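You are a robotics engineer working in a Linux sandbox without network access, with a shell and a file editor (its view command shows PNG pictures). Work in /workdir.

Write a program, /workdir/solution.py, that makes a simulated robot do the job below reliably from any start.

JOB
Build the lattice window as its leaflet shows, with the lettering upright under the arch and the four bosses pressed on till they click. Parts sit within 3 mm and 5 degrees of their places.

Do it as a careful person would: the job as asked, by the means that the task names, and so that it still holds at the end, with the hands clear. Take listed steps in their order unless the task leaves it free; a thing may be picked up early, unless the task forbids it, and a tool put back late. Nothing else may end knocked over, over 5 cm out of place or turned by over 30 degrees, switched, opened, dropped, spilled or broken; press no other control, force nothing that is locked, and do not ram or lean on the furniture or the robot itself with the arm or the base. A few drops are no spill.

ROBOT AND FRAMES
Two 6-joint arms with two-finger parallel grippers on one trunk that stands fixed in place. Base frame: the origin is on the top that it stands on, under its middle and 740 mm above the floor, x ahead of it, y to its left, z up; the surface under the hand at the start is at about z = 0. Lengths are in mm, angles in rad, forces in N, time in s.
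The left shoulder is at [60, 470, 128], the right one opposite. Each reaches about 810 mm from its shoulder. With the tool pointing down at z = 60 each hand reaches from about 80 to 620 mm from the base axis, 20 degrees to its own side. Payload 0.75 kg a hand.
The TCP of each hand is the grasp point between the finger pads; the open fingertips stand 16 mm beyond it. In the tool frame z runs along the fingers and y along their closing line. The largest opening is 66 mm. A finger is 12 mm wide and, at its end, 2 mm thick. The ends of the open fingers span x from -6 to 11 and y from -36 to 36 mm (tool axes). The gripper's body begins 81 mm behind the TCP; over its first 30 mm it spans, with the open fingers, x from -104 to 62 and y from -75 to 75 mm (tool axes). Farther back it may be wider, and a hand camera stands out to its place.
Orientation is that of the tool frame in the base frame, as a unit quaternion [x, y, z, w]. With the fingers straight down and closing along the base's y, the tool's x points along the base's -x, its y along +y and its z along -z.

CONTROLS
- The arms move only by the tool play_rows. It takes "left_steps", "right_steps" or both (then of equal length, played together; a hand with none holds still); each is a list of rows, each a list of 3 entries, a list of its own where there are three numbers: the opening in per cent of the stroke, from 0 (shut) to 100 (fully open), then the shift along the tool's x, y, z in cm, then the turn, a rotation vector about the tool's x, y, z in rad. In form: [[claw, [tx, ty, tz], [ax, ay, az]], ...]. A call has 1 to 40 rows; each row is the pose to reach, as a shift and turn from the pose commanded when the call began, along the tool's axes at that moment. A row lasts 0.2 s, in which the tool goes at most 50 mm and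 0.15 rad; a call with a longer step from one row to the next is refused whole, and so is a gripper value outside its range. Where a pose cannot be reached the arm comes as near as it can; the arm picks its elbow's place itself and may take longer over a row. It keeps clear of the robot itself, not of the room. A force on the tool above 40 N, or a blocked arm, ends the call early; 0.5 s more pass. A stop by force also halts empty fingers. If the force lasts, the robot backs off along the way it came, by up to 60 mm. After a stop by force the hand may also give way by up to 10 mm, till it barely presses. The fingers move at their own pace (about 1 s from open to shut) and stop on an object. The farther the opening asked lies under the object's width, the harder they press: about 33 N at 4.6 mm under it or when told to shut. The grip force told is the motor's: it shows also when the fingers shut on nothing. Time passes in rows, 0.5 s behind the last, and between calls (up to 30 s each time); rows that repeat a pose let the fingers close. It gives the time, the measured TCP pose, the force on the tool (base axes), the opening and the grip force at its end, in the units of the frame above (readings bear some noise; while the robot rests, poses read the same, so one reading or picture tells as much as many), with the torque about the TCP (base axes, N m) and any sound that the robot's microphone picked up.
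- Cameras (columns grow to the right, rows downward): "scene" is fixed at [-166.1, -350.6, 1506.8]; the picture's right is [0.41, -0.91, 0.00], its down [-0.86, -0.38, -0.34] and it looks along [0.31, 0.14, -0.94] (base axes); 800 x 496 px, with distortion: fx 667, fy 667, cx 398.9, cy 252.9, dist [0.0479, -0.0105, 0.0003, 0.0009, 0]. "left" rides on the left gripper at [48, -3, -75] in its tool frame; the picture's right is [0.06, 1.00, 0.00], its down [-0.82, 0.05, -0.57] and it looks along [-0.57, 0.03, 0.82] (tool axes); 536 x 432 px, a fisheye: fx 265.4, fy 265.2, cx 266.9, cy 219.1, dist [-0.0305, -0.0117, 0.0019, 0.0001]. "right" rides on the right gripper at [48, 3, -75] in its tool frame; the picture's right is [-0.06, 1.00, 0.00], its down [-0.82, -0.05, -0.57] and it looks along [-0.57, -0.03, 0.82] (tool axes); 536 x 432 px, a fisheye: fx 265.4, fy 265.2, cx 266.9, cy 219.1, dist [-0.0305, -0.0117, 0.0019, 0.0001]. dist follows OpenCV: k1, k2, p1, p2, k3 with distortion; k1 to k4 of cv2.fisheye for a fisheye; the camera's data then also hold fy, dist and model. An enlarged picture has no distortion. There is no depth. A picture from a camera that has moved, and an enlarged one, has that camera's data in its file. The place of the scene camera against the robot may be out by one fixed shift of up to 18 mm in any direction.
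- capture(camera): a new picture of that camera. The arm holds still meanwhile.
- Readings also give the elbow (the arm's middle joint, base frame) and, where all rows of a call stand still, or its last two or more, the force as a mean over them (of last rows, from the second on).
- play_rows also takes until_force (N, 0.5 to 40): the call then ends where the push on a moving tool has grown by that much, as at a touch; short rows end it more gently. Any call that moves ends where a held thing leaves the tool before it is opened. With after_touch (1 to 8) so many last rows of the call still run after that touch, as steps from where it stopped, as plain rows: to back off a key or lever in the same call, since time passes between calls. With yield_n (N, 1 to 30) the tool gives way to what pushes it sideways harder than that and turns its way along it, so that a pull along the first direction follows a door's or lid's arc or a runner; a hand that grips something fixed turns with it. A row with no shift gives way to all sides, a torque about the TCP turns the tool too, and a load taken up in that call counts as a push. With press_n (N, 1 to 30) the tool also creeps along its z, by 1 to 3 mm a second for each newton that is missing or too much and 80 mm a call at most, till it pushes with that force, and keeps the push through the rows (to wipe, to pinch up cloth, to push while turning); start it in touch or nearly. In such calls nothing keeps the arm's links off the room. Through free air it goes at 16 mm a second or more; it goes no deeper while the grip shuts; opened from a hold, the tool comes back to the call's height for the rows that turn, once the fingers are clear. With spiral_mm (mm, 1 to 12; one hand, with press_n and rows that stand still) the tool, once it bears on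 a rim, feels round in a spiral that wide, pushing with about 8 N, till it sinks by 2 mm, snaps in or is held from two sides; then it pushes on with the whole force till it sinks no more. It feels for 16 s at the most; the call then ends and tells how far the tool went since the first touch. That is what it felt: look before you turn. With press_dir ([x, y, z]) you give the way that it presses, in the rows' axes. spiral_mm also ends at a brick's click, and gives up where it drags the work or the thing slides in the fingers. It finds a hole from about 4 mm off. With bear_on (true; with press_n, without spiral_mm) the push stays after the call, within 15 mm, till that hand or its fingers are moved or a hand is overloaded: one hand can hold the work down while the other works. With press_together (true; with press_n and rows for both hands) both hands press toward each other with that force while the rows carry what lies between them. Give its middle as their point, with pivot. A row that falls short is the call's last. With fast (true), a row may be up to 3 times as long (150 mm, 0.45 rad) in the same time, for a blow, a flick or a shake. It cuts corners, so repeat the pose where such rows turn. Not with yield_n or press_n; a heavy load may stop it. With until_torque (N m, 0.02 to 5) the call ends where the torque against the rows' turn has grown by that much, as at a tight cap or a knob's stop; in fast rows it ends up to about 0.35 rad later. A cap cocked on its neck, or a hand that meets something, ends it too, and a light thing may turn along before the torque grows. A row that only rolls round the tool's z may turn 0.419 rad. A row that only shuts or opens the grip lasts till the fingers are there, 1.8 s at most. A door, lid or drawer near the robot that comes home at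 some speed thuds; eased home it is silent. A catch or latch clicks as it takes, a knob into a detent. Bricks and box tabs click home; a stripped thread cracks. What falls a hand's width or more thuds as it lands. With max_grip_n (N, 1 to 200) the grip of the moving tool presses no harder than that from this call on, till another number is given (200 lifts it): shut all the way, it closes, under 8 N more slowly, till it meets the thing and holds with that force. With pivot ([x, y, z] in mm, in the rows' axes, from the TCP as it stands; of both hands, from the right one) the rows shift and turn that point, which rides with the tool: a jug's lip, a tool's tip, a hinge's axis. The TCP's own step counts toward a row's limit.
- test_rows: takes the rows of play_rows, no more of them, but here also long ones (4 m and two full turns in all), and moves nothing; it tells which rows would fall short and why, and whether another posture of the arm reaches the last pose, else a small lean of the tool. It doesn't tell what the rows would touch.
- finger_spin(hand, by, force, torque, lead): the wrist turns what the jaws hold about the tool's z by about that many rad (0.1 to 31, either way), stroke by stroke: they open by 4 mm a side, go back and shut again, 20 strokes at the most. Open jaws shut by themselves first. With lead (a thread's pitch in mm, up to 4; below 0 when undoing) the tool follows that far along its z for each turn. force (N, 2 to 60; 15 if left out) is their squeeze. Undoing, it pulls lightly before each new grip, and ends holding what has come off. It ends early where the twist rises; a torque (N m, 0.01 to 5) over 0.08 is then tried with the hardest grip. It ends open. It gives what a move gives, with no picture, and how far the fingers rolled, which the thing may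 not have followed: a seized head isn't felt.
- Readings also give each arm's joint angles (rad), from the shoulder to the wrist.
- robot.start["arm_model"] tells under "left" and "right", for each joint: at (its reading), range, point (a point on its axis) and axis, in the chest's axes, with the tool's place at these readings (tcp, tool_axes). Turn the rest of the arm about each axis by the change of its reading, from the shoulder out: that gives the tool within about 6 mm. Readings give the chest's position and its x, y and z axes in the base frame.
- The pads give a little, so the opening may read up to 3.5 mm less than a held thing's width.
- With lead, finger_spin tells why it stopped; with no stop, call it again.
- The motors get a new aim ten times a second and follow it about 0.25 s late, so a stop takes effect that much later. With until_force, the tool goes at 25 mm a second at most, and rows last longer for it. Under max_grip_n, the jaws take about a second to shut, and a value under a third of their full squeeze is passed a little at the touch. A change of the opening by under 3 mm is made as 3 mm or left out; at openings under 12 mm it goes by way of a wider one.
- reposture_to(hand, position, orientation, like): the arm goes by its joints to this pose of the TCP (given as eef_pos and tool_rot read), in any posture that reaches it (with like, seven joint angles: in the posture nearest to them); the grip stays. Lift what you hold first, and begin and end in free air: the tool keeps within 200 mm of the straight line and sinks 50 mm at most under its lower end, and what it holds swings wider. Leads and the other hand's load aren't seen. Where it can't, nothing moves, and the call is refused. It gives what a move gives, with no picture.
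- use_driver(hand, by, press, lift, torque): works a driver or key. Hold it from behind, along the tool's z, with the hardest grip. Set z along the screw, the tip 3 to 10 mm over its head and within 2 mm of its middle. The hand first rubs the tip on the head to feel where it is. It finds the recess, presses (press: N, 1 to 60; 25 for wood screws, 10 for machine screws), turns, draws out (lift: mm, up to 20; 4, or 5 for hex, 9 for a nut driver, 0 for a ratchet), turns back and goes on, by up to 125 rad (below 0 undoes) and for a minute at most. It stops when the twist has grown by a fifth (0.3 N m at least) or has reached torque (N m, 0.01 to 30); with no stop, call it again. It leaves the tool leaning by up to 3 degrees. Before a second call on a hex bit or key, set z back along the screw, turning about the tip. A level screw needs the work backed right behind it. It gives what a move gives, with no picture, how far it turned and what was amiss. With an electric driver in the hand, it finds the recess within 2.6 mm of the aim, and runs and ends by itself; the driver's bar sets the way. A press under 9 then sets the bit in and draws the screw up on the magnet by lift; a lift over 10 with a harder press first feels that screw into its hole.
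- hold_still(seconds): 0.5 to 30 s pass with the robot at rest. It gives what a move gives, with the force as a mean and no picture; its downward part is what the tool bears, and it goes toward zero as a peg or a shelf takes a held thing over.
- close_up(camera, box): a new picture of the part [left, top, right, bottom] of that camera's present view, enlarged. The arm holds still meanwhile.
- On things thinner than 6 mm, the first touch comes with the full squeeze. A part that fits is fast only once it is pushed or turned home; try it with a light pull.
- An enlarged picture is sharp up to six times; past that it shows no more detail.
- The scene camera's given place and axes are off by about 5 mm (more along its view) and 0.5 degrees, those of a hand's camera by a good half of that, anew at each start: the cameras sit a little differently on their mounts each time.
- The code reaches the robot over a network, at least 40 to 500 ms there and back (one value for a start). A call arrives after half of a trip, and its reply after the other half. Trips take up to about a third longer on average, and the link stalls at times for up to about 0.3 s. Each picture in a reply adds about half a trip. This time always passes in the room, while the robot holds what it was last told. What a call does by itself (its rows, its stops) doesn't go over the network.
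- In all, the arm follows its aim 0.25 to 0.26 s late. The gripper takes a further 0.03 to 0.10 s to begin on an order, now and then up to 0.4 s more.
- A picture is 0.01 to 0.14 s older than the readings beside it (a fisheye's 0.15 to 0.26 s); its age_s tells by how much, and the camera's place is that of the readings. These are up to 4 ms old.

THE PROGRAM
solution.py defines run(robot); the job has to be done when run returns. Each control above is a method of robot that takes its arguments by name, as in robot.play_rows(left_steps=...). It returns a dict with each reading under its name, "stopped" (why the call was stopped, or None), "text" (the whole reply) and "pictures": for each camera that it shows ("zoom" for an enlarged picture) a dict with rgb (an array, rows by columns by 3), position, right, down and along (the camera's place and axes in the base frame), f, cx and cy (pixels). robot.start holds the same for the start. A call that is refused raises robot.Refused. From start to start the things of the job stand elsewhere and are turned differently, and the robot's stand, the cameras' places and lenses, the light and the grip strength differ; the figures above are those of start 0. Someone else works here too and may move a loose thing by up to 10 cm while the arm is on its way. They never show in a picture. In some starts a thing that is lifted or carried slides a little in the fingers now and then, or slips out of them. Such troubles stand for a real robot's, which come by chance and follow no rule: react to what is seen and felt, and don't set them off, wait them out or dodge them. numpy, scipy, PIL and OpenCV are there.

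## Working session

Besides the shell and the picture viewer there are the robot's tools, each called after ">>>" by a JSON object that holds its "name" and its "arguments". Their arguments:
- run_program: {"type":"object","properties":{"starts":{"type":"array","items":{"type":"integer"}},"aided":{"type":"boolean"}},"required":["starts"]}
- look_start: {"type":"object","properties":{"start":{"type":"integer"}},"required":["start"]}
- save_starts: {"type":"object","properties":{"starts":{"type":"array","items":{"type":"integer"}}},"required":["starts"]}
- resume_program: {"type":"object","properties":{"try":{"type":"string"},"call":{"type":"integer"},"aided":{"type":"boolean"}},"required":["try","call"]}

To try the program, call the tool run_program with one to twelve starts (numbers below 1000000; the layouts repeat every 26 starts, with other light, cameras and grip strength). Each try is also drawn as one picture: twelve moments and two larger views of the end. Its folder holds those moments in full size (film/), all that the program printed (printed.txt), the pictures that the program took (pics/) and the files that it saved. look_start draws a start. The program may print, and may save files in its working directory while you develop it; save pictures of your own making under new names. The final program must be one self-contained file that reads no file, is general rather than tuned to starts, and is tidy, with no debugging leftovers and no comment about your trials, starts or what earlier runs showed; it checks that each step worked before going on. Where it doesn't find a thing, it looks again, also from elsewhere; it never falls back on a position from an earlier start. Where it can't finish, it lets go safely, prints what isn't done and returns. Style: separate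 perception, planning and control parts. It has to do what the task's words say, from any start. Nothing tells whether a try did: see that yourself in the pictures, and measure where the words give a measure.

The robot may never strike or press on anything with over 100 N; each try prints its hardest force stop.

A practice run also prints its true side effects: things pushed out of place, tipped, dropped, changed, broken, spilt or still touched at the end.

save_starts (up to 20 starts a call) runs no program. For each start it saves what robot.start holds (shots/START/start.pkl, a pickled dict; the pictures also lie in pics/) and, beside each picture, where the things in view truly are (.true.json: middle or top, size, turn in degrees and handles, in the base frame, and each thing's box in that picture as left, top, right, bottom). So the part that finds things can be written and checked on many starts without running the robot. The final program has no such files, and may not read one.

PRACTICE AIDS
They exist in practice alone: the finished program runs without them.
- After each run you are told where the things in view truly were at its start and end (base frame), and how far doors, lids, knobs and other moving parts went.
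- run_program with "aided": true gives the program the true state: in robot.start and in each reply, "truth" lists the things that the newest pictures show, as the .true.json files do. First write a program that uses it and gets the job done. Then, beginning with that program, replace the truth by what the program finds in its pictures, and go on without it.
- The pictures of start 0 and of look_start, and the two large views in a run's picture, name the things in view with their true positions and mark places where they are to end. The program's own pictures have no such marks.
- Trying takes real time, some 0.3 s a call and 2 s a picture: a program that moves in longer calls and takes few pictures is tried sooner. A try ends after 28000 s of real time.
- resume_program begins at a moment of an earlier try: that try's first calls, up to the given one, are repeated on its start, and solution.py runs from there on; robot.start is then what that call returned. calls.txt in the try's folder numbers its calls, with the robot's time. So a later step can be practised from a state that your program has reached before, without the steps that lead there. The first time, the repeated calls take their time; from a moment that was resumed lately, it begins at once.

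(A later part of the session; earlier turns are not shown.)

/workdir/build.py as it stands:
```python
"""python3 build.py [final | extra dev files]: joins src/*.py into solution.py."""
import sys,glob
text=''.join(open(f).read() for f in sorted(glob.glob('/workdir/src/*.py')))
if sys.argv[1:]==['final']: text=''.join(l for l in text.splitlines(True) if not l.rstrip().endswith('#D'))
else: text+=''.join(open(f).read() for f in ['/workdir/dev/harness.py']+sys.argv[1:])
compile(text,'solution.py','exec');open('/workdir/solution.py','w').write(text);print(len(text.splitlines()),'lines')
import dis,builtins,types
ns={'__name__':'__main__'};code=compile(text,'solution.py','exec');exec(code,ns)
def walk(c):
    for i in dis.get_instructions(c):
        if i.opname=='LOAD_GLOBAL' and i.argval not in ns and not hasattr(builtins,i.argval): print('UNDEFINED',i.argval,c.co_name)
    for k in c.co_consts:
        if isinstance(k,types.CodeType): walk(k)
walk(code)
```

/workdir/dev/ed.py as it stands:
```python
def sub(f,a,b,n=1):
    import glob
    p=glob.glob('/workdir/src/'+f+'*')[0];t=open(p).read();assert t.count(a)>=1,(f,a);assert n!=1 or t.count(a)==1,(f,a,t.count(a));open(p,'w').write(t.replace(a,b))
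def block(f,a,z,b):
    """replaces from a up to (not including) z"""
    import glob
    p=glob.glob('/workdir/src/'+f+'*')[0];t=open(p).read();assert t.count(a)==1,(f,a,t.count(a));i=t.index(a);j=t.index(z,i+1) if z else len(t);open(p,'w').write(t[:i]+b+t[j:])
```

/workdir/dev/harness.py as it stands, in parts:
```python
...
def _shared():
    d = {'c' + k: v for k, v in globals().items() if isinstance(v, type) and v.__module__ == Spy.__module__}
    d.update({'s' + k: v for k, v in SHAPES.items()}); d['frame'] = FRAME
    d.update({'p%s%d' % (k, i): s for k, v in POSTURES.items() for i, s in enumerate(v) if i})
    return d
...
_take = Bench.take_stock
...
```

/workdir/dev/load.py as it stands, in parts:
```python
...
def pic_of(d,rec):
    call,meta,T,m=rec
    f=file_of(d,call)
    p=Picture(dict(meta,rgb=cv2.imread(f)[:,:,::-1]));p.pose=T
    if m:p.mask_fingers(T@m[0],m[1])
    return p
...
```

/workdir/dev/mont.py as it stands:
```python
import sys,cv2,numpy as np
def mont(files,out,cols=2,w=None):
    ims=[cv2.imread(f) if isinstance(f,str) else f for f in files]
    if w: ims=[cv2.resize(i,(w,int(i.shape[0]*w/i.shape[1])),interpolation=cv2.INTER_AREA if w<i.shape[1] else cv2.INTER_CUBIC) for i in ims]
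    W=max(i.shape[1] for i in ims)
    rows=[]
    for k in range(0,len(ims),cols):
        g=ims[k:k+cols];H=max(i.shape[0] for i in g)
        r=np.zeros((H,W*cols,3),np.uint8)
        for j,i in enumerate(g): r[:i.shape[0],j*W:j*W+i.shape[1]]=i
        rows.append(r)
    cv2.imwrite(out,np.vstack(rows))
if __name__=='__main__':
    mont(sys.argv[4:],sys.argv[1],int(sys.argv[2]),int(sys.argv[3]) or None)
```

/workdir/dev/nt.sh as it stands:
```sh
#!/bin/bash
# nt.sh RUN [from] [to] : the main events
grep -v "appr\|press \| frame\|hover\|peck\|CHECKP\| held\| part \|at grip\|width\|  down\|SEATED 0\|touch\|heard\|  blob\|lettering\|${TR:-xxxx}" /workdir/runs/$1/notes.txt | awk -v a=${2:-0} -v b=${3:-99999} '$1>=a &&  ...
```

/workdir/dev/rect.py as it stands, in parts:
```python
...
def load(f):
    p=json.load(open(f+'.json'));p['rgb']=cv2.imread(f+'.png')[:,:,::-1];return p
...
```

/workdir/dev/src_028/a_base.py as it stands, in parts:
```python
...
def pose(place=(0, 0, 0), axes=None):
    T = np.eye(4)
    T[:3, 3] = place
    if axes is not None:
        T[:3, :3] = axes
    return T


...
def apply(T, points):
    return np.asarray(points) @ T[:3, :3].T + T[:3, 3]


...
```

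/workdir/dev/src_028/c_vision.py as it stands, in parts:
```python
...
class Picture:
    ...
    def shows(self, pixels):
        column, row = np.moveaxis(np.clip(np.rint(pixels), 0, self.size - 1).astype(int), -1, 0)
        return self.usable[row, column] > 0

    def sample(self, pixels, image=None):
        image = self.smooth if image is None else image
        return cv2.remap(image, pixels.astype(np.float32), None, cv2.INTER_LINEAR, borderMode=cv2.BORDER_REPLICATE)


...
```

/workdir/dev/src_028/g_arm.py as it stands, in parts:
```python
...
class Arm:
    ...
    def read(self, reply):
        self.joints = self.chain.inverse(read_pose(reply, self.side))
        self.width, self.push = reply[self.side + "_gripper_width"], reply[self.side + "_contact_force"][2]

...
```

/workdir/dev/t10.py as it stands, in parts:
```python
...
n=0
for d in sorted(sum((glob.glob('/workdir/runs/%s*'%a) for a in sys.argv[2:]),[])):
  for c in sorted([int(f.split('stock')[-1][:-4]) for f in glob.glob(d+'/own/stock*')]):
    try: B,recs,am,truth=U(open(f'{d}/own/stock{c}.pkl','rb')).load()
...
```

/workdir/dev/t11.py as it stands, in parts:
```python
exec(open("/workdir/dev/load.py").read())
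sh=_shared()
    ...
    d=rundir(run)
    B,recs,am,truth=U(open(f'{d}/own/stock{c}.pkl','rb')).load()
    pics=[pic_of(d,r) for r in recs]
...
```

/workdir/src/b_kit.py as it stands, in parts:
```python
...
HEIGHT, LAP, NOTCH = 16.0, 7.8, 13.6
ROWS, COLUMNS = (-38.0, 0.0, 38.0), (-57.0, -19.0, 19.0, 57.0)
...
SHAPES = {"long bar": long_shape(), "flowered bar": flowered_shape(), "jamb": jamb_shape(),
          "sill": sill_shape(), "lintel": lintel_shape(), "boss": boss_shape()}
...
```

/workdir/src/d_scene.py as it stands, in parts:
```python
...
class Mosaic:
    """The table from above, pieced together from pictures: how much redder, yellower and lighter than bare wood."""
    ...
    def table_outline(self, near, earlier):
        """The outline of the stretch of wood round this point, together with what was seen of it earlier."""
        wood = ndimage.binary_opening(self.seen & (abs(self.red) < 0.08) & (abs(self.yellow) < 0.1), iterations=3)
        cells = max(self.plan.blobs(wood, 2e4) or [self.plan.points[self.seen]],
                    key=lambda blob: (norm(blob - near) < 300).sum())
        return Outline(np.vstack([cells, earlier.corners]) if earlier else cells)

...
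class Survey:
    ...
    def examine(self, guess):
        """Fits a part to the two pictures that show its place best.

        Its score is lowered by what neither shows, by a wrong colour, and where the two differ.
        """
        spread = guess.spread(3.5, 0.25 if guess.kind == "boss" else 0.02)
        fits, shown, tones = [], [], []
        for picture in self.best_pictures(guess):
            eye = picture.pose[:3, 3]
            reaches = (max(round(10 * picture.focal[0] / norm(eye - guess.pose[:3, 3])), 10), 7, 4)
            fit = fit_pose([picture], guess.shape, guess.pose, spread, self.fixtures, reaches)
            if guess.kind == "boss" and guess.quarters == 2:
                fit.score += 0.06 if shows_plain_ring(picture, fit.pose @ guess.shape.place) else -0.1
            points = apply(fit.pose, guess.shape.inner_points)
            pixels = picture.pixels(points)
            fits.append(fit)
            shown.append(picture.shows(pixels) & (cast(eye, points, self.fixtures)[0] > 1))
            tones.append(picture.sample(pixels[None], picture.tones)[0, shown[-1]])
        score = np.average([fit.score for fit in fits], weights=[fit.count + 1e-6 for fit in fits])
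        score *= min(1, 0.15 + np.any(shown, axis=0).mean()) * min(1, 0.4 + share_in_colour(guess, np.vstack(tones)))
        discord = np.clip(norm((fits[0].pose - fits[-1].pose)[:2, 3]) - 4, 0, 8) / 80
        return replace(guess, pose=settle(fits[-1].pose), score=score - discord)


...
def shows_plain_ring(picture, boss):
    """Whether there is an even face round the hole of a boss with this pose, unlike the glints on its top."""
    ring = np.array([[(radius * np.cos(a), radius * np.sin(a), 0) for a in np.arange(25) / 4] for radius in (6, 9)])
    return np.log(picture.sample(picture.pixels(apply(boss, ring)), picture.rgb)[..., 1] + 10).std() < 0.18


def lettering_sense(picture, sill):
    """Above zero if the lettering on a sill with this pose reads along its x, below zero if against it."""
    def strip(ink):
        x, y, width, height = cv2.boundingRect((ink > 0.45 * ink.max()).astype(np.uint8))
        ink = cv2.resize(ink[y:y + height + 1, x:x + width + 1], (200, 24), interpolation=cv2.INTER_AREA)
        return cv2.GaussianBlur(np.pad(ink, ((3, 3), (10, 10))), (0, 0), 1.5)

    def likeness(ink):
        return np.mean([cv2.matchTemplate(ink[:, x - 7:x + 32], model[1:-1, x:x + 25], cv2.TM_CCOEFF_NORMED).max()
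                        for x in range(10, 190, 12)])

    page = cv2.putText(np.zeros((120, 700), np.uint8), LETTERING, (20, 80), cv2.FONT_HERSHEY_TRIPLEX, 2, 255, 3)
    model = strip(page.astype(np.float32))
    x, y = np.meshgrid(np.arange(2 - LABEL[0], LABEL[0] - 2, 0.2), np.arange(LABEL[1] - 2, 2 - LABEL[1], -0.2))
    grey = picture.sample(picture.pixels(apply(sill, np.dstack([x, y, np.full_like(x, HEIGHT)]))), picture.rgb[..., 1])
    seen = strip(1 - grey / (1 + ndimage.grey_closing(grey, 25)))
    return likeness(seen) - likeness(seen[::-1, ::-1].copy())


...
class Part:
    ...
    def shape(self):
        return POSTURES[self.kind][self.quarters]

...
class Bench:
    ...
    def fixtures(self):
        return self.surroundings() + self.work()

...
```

View /workdir/dev/a.jpg

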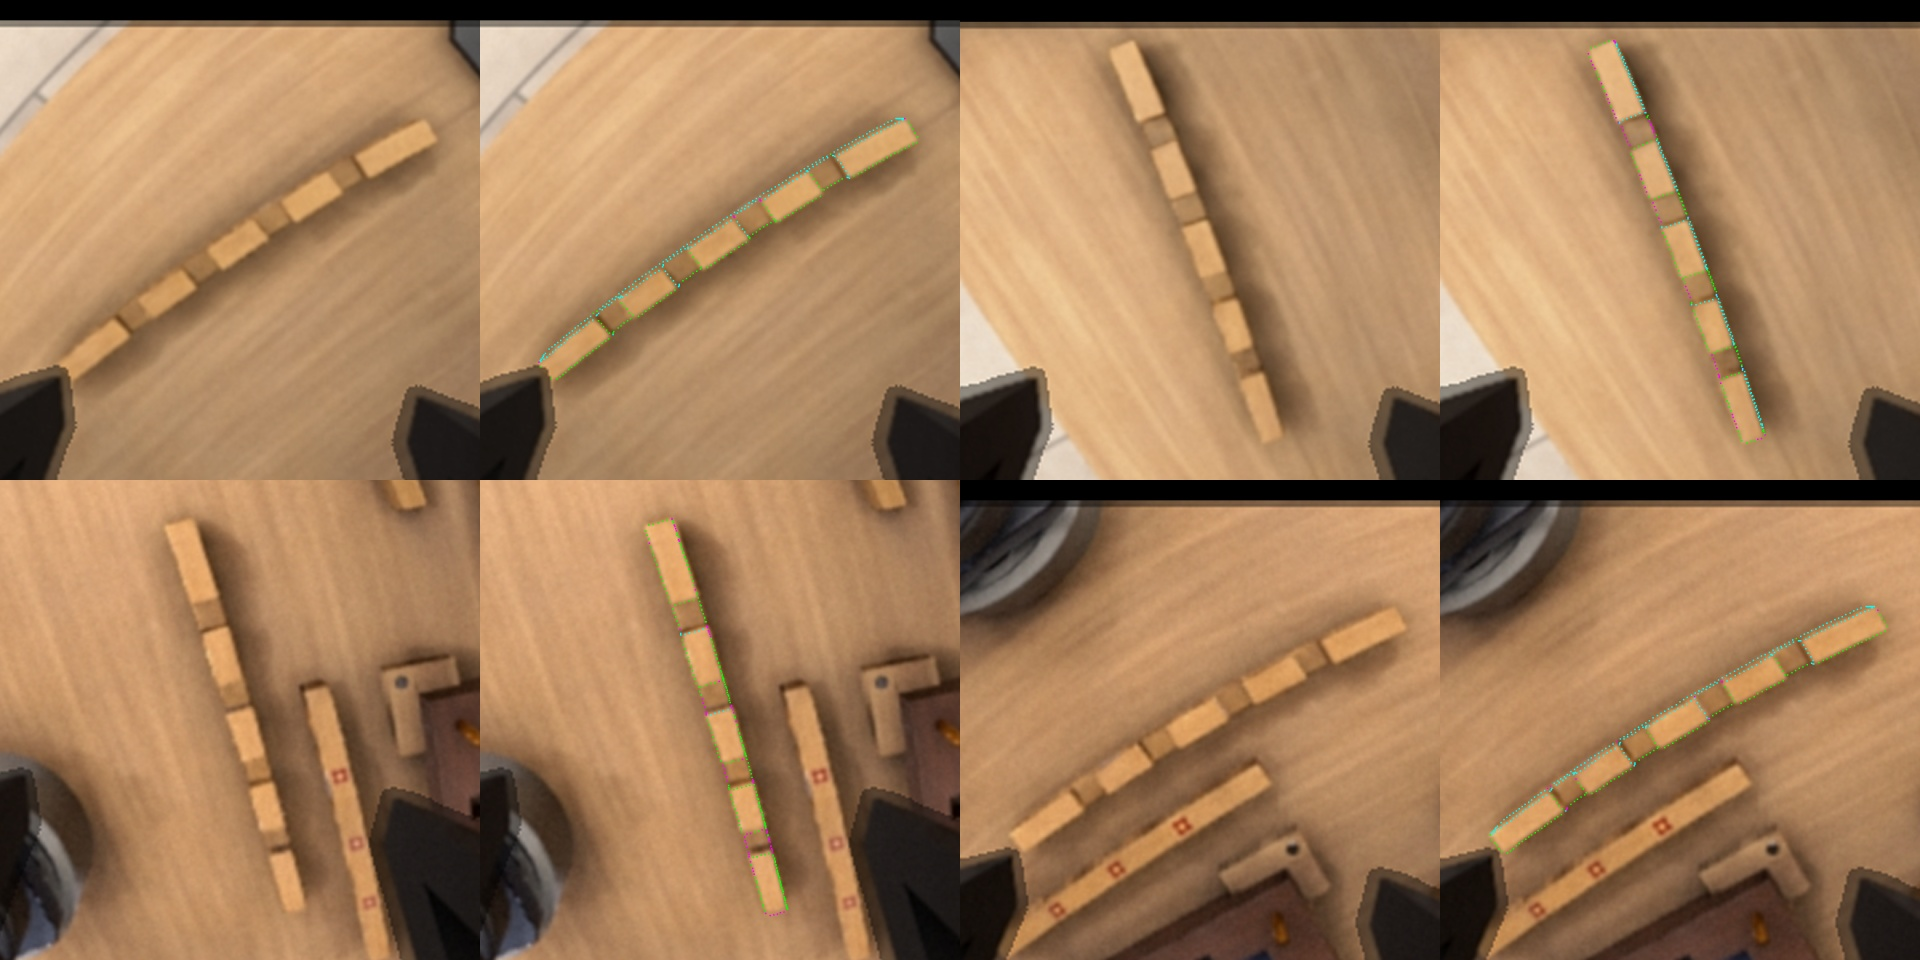

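```bash
cd /workdir && cat > dev/p1.py <<'E'
exec(open('/workdir/dev/ed.py').read())
sub('d_scene','''                fit.score += 0.06 if shows_plain_ring(picture, fit.pose @ guess.shape.place) else -0.1
''','''                fit.score += 0.06 if shows_plain_ring(picture, fit.pose @ guess.shape.place) else -0.1
            if guess.kind == "long bar":
                fit.score += (0.08, 0, -0.08)[guess.quarters] * share_of_notches(picture, fit.pose)
''')
sub('d_scene','''def lettering_sense''','''def share_of_notches(picture, bar):
    """The share of a long bar's notches that show as dark patches on top of a bar with this pose."""
    pixels = picture.pixels(apply(bar, [[(x + shift, 0, HEIGHT) for x in COLUMNS] for shift in (-19, 0, 19)]))
    before, notch, after = picture.sample(pixels, picture.tones)[..., 2]
    return np.mean((np.minimum(before, after) - notch > 0.07) & picture.shows(pixels).all(0))


def lettering_sense''')
E
python3 dev/p1.py; cd dev; cat > t12.py <<'E'
import glob,re,numpy as np,collections
S=collections.defaultdict(list)
for f in sorted(glob.glob('/workdir/runs/02[578]*/notes.txt')+glob.glob('/workdir/runs/0[3-9]*/notes.txt')+glob.glob('/workdir/runs/029*/notes.txt')):
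    k=None;first=False
    for l in open(f):
        w=l.split()
        if len(w)<3: continue
        if w[1]=='MOVE': k=w[2];first=True
        elif w[1]=='part': S[k,'inspect' if first else 'near'].append((float(w[2]),f[14:26],w[0]));first=False
        elif w[1]=='held': S[k,'held'].append((max(float(w[2]),float(w[3])),f[14:26],w[0]))
        elif w[1]=='SEATED': S[k,'seated'].append((float(w[2]),f[14:26],w[0]))
for k in sorted(S):
    v=sorted(S[k]);a=np.array([x[0] for x in v]);print(k,len(a),'med',np.median(a).round(2),'low',a[:9])
E
python3 t12.py; (timeout 560 python3 t10.py 0 027_start4[178] 027_start51 028_start45 > o0.txt 2>&1 & timeout 560 python3 t10.py 1 027_start4[178] 027_start51 028_start45 > o1.txt 2>&1; wait); sort o0.txt o1.txt | tr -d ',' | cut -c1-220
```

```text
('boss', 'held') 242 med 0.75 low [0.39 0.43 0.45 0.48 0.48 0.55 0.59 0.59 0.6 ]
('boss', 'inspect') 81 med 0.72 low [0.52 0.54 0.55 0.56 0.56 0.57 0.6  0.62 0.62]
('boss', 'near') 81 med 0.72 low [0.59 0.6  0.61 0.61 0.62 0.62 0.63 0.64 0.64]
('boss', 'seated') 61 med 0.72 low [0.61 0.61 0.61 0.62 0.62 0.63 0.63 0.63 0.64]
('flowered', 'held') 278 med 0.77 low [0.46 0.53 0.54 0.56 0.56 0.58 0.58 0.58 0.59]
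('flowered', 'inspect') 189 med 0.81 low [0.63 0.64 0.65 0.65 0.66 0.7  0.7  0.7  0.7 ]
('flowered', 'near') 86 med 0.8 low [0.   0.05 0.55 0.69 0.69 0.7  0.7  0.71 0.72]
('flowered', 'seated') 71 med 0.85 low [0.7  0.76 0.76 0.76 0.77 0.77 0.77 0.79 0.8 ]
('jamb', 'held') 130 med 0.85 low [0.81 0.82 0.82 0.82 0.82 0.82 0.82 0.82 0.82]
('jamb', 'inspect') 47 med 0.88 low [0.79 0.79 0.79 0.79 0.81 0.82 0.83 0.83 0.84]
('jamb', 'near') 47 med 0.87 low [0.   0.82 0.83 0.83 0.83 0.84 0.84 0.84 0.85]
('jamb', 'seated') 32 med 0.88 low [0.77 0.78 0.81 0.82 0.84 0.84 0.84 0.85 0.87]
('lintel', 'held') 59 med 0.84 low [0.48 0.51 0.68 0.72 0.77 0.8  0.8  0.81 0.81]
('lintel', 'inspect') 20 med 0.84 low [0.6  0.78 0.79 0.79 0.81 0.81 0.82 0.84 0.84]
('lintel', 'near') 20 med 0.84 low [0.62 0.8  0.82 0.82 0.82 0.83 0.83 0.83 0.83]
('lintel', 'seated') 15 med 0.85 low [0.79 0.81 0.82 0.83 0.84 0.84 0.85 0.85 0.86]
('long', 'held') 258 med 0.71 low [0.47 0.5  0.52 0.53 0.54 0.54 0.55 0.55 0.56]
('long', 'inspect') 102 med 0.7 low [0.01 0.31 0.56 0.61 0.61 0.62 0.63 0.64 0.64]
('long', 'near') 70 med 0.68 low [0.   0.02 0.56 0.6  0.61 0.61 0.62 0.62 0.62]
('long', 'seated') 59 med 0.86 low [0.77 0.8  0.81 0.81 0.82 0.82 0.82 0.82 0.82]
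('sill', 'held') 49 med 0.85 low [0.71 0.71 0.74 0.79 0.8  0.81 0.81 0.82 0.82]
('sill', 'inspect') 25 med 0.89 low [0.79 0.8  0.81 0.83 0.83 0.85 0.86 0.86 0.86]
('sill', 'near') 18 med 0.86 low [0.72 0.72 0.76 0.77 0.81 0.83 0.83 0.86 0.86]
('sill', 'seated') 16 med 0.86 low [0.81 0.82 0.82 0.83 0.84 0.84 0.84 0.85 0.86]
027_41  121 76s need 1 [] 
027_41  186 57s need 1 [(long 0 0.61 alt 1 0.43 col 0.51 [47 219 0])] 
027_41  195 65s need 1 [(long 0 0.65 alt 1 0.43 col 0.99 [46 220 0])] 
027_47  234 11s need 1 [(long 1 0.68 alt 2 0.42 col 1.0 [112 155 0])] 
027_47  243 12s need 1 [(long 1 0.69 alt 0 0.4 col 0.96 [113 155 0])] 
027_47  303 67s need 1 [(long 0 0.64 alt 2 0.44 col 0.92 [181 17 0])] 
027_47  311 28s need 1 [(long 0 0.65 alt 2 0.44 col 0.92 [181 17 0])] 
027_47  383 12s need 1 [(long 0 0.67 alt 2 0.45 col 0.98 [228 176 0])] 
027_47  389 12s need 1 [(long 0 0.73 alt 2 0.53 col 1.0 [228 176 0])] 
027_47  457 26s need 1 [(long 0 0.66 alt 2 0.44 col 0.9 [172 257 0])] 
027_47  463 21s need 1 [(long 0 0.7 alt 2 0.51 col 0.98 [171 257 0])] 
027_48  191 33s need 2 [(long 0 0.66 alt 2 0.51 col 0.59 [192 403 0])] 
027_48  197 27s need 2 [(sill 0 0.6 alt 2 0.37 col 0.65 [71 196 0]) (long 0 0.6 alt 1 0.38 col 0.4 [191 401 0])] 
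027_48  816 5s need 1 [(boss 0 0.76 alt 1 0.59 col 0.98 [344 -82 0])] 
027_48  822 6s need 1 [(boss 0 0.66 alt 1 0.44 col 0.97 [344 -82 0])] 
027_51  236 11s need 1 [(long 0 0.75 alt 2 0.52 col 0.96 [74 102 0])] 
027_51  245 17s need 1 [(long 0 0.74 alt 2 0.54 col 0.91 [74 102 0])] 
028_45  162 75s need 1 [(long 0 0.76 alt 2 0.56 col 1.0 [487 86 0])] 
028_45  168 55s need 1 [(long 0 0.81 alt 2 0.62 col 1.0 [487 86 0])] 
```

```bash
cd /workdir/dev; cat > t13.py <<'E'
"""t13.py parity RUNS: replays the first stock-take"""
exec(open("/workdir/dev/load.py").read())
sh=_shared()
class U(pickle.Unpickler):
    def persistent_load(s,k): return sh[k]
for d in sorted(sum((glob.glob('/workdir/runs/%s*'%a) for a in sys.argv[2:]),[]))[int(sys.argv[1])::2]:
    c=min([int(f.split('stock')[-1][:-4]) for f in glob.glob(d+'/own/stock*')])
    B,recs,am,truth=U(open(f'{d}/own/stock{c}.pkl','rb')).load()
    pics=[pic_of(d,r) for r in recs]
    t=time.time();found=_take(B,pics,am)
    print(d[14:].replace('start',''),'%.0fs'%(time.time()-t),len(found),' '.join(k[:2]+':'+','.join('%.0f'%(100*p.score) for p in found if p.kind==k) for k in SHAPES),flush=True)
E
(timeout 560 python3 t13.py 0 021 025 027 > o0.txt 2>&1 & timeout 560 python3 t13.py 1 021 025 027 > o1.txt 2>&1; wait); sort o0.txt o1.txt; ./nt.sh 027_start48 | head -20
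```

```text
021_3 99s 15 lo:84,84,79 fl:79,77,71,66 ja:81,78 si:85 li:83 bo:80,80,78,76
021_33 87s 15 lo:79,75,71 fl:77,71,71,70 ja:75,74 si:83 li:80 bo:80,77,77,75
021_5 93s 14 lo:82,78,74 fl:73,70,67 ja:75,74 si:87 li:84 bo:80,77,76,76
021_8 94s 15 lo:77,77,77 fl:84,74,73,69 ja:79,72 si:83 li:71 bo:79,77,74,74
025_37 92s 15 lo:82,79,73 fl:83,81,79,70 ja:87,85 si:79 li:76 bo:78,78,74,73
025_38 94s 15 lo:75,68,60 fl:78,75,74,68 ja:78,66 si:78 li:66 bo:80,79,79,79
025_39 77s 15 lo:84,83,69 fl:74,71,70,60 ja:77,71 si:89 li:81 bo:78,73,71,69
025_40 94s 15 lo:76,72,66 fl:81,75,73,65 ja:83,83 si:67 li:66 bo:82,79,75,73
025_41 79s 15 lo:76,74,69 fl:75,74,71,61 ja:79,75 si:73 li:66 bo:80,75,74,73
025_42 80s 15 lo:82,78,73 fl:82,77,74,72 ja:83,78 si:88 li:85 bo:78,78,74,74
025_43 84s 15 lo:80,77,68 fl:75,74,70,65 ja:68,64 si:79 li:75 bo:72,72,64,63
025_44 81s 15 lo:78,78,67 fl:79,78,74,72 ja:85,83 si:72 li:74 bo:85,82,81,81
3 find_frame -0.72 0.78 [311.3 119.1 -2.1]
106 MOVE lo left 0.16 s0 from [261. 355.6] to [273.3 119. ] grip 0.00 0.00
134 MOVE lo left 0.19 s1 from [341.2 450.9] to [311.3 119.1] grip 0.00 0.00
165 MOVE lo left 7.45 s2 from [190.6 402.2] to [349.3 119.2] grip -38.00 0.00
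169 MOVE lo left 12.57 s2 from [194.6 439.8] to [349.3 119.2] grip -76.00 0.00
173 MOVE lo left 13.66 s2 from [197. 477.7] to [349.3 119.2] grip 76.00 0.00
178 MISHAP the lo is not where it was
191   FOUND [('lo', 0, 0.61, [192.0, 403.0, 0.0], 87)]
197   FOUND [('sill', 0, 0.6, [69.0, 196.0, 0.0], -53), ('lo', 0, 0.53, [191.0, 401.0, 0.0], 87)]
198 MOVE lo left 7.09 s2 from [191.3 401.2] to [349.3 119.2] grip -38.00 0.00
256 MOVE fl left 0.33 s0 from [264.1 -24.3] to [311.2 176.1] grip -19.00 0.00
285 MOVE fl right 1.24 s3 from [ 334.1 -200.2] to [311.5 62.1] grip 19.00 0.00
317 MOVE fl right 5.20 sNone from [ 526.3 -170.6] to [120.2 -4.1] grip -19.00 0.00
341 MOVE fl left 0.15 s1 from [120.6 -4.1] to [311.3 138.1] grip -19.00 0.00
376 MOVE fl right 5.18 sNone from [ 346.1 -137.3] to [130.2 -4.1] grip 19.00 0.00
400 MOVE fl left 0.15 s2 from [130.6 -4.2] to [311.4 100.1] grip -19.00 0.00
432 MOVE jamb right 0.17 s1 from [ 262.2 -326.5] to [311.6 16.1] grip 0.00 0.00
476 MOVE jamb right 5.15 sNone from [ 269.2 -263.5] to [130.2 -24.1] grip 0.00 0.00
498 MOVE jamb left 0.13 s0 from [130.8 -23.9] to [311. 222.1] grip 0.00 0.00
535 MOVE sill left 0.11 s0 from [ 69.2 196. ] to [227.3 118.9] grip 0.00 0.00
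```

```bash
cd /workdir/dev; ls ../runs/027_start48/own | grep stock; python3 sv.py 027_start48 105 | cut -c1-150
```

```text
stock105.pkl
stock191.pkl
stock197.pkl
stock70.pkl
stock816.pkl
stock822.pkl
   patch [411.25 466.05] 11804 red 0.43 yel 0.01
   patch [ 268.88 -263.84] 5992 red 0.36 yel -0.02
   patch [ 261.33 -326.71] 5688 red 0.36 yel -0.03
   patch [123.39 125.9 ] 2596 red 0.32 yel -0.19
105   blob sill 0 0.72 [ 69.7 195.27 0. ] 101.97
105 17s (1, np.float64(0.7188864554828305)) TRUE []
```

View /workdir/dev/a.jpg

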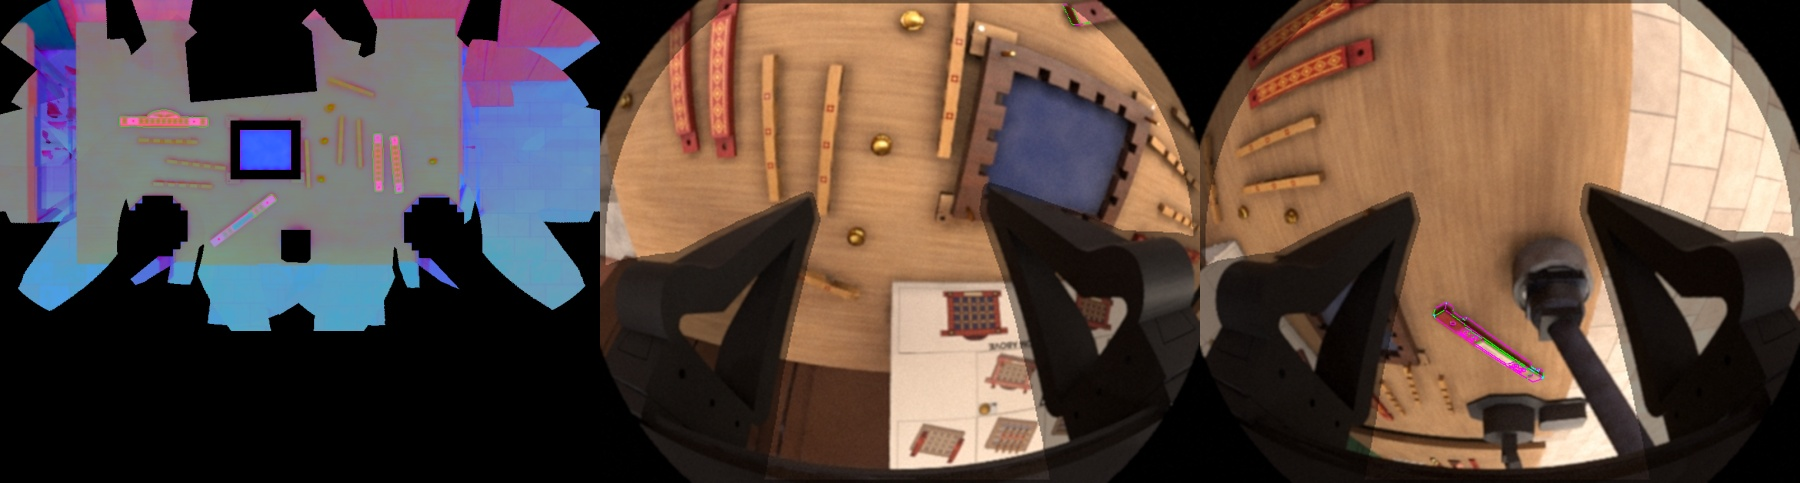

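```bash
cd /workdir/dev; cat > t14.py <<'E'
exec(open("/workdir/dev/load.py").read())
np.set_printoptions(precision=0)
sh=_shared()
class U(pickle.Unpickler):
    def persistent_load(s,k): return sh[k]
for d in sorted(sum((glob.glob('/workdir/runs/%s*'%a) for a in sys.argv[2:]),[]))[int(sys.argv[1])::2]:
    o=None;out=[]
    for c in sorted([int(f.split('stock')[-1][:-4]) for f in glob.glob(d+'/own/stock*')])[:6]:
        B,recs,am,truth=U(open(f'{d}/own/stock{c}.pkl','rb')).load()
        m=Mosaic([pic_of(d,r) for r in recs],B.fixtures());o=m.table_outline(B.frame[:3,3],o)
        s='%d:(%.0f..%.0f %.0f..%.0f)'%(len(recs),*np.sort(o.corners[:,0])[[1,2]],*np.sort(o.corners[:,1])[[1,2]])
        if not out or out[-1].split(':')[1]!=s.split(':')[1]: out.append(s)
    print(d[14:].replace('start',''),*out,flush=True)
E
(timeout 560 python3 t14.py 0 025 027 028 > o0.txt 2>&1 & timeout 560 python3 t14.py 1 025 027 028 > o1.txt 2>&1; wait); sort o0.txt o1.txt
```

```text
025_37 20:(-72..747 -547..750)
025_38 20:(-66..755 -735..563)
025_39 20:(-67..765 -651..655)
025_40 20:(-50..772 -654..644)
025_41 20:(-55..775 -564..734)
025_42 20:(-67..765 -653..643) 3:(-67..768 -653..643)
025_43 20:(-54..778 -652..648)
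025_44 20:(-64..765 -544..746)
027_38 20:(-64..756 -735..561) 3:(-66..756 -735..561)
027_41 20:(-53..772 -562..736) 28:(-54..772 -569..738) 31:(-56..772 -569..738)
027_45 20:(-52..768 -645..643)
027_46 20:(-63..766 -645..655) 3:(-65..766 -645..655) 3:(-65..771 -645..655)
027_47 20:(-54..770 -735..565) 36:(-58..771 -737..574)
027_48 20:(-75..757 -541..763) 36:(-79..757 -542..781)
027_49 20:(-78..754 -646..652)
027_51 20:(-89..739 -604..695) 3:(-94..739 -604..695)
028_45 20:(-50..767 -644..644)
028_47 20:(-54..771 -733..567) 36:(-59..773 -736..580) 28:(-60..773 -737..581) 28:(-60..773 -739..581)
028_49 20:(-76..749 -645..661)
028_51 20:(-92..742 -606..694)
```

```bash
cd /workdir && python3 build.py && rm -rf dev/src_029 && cp -r src dev/src_029
```

```text
2258 lines
```

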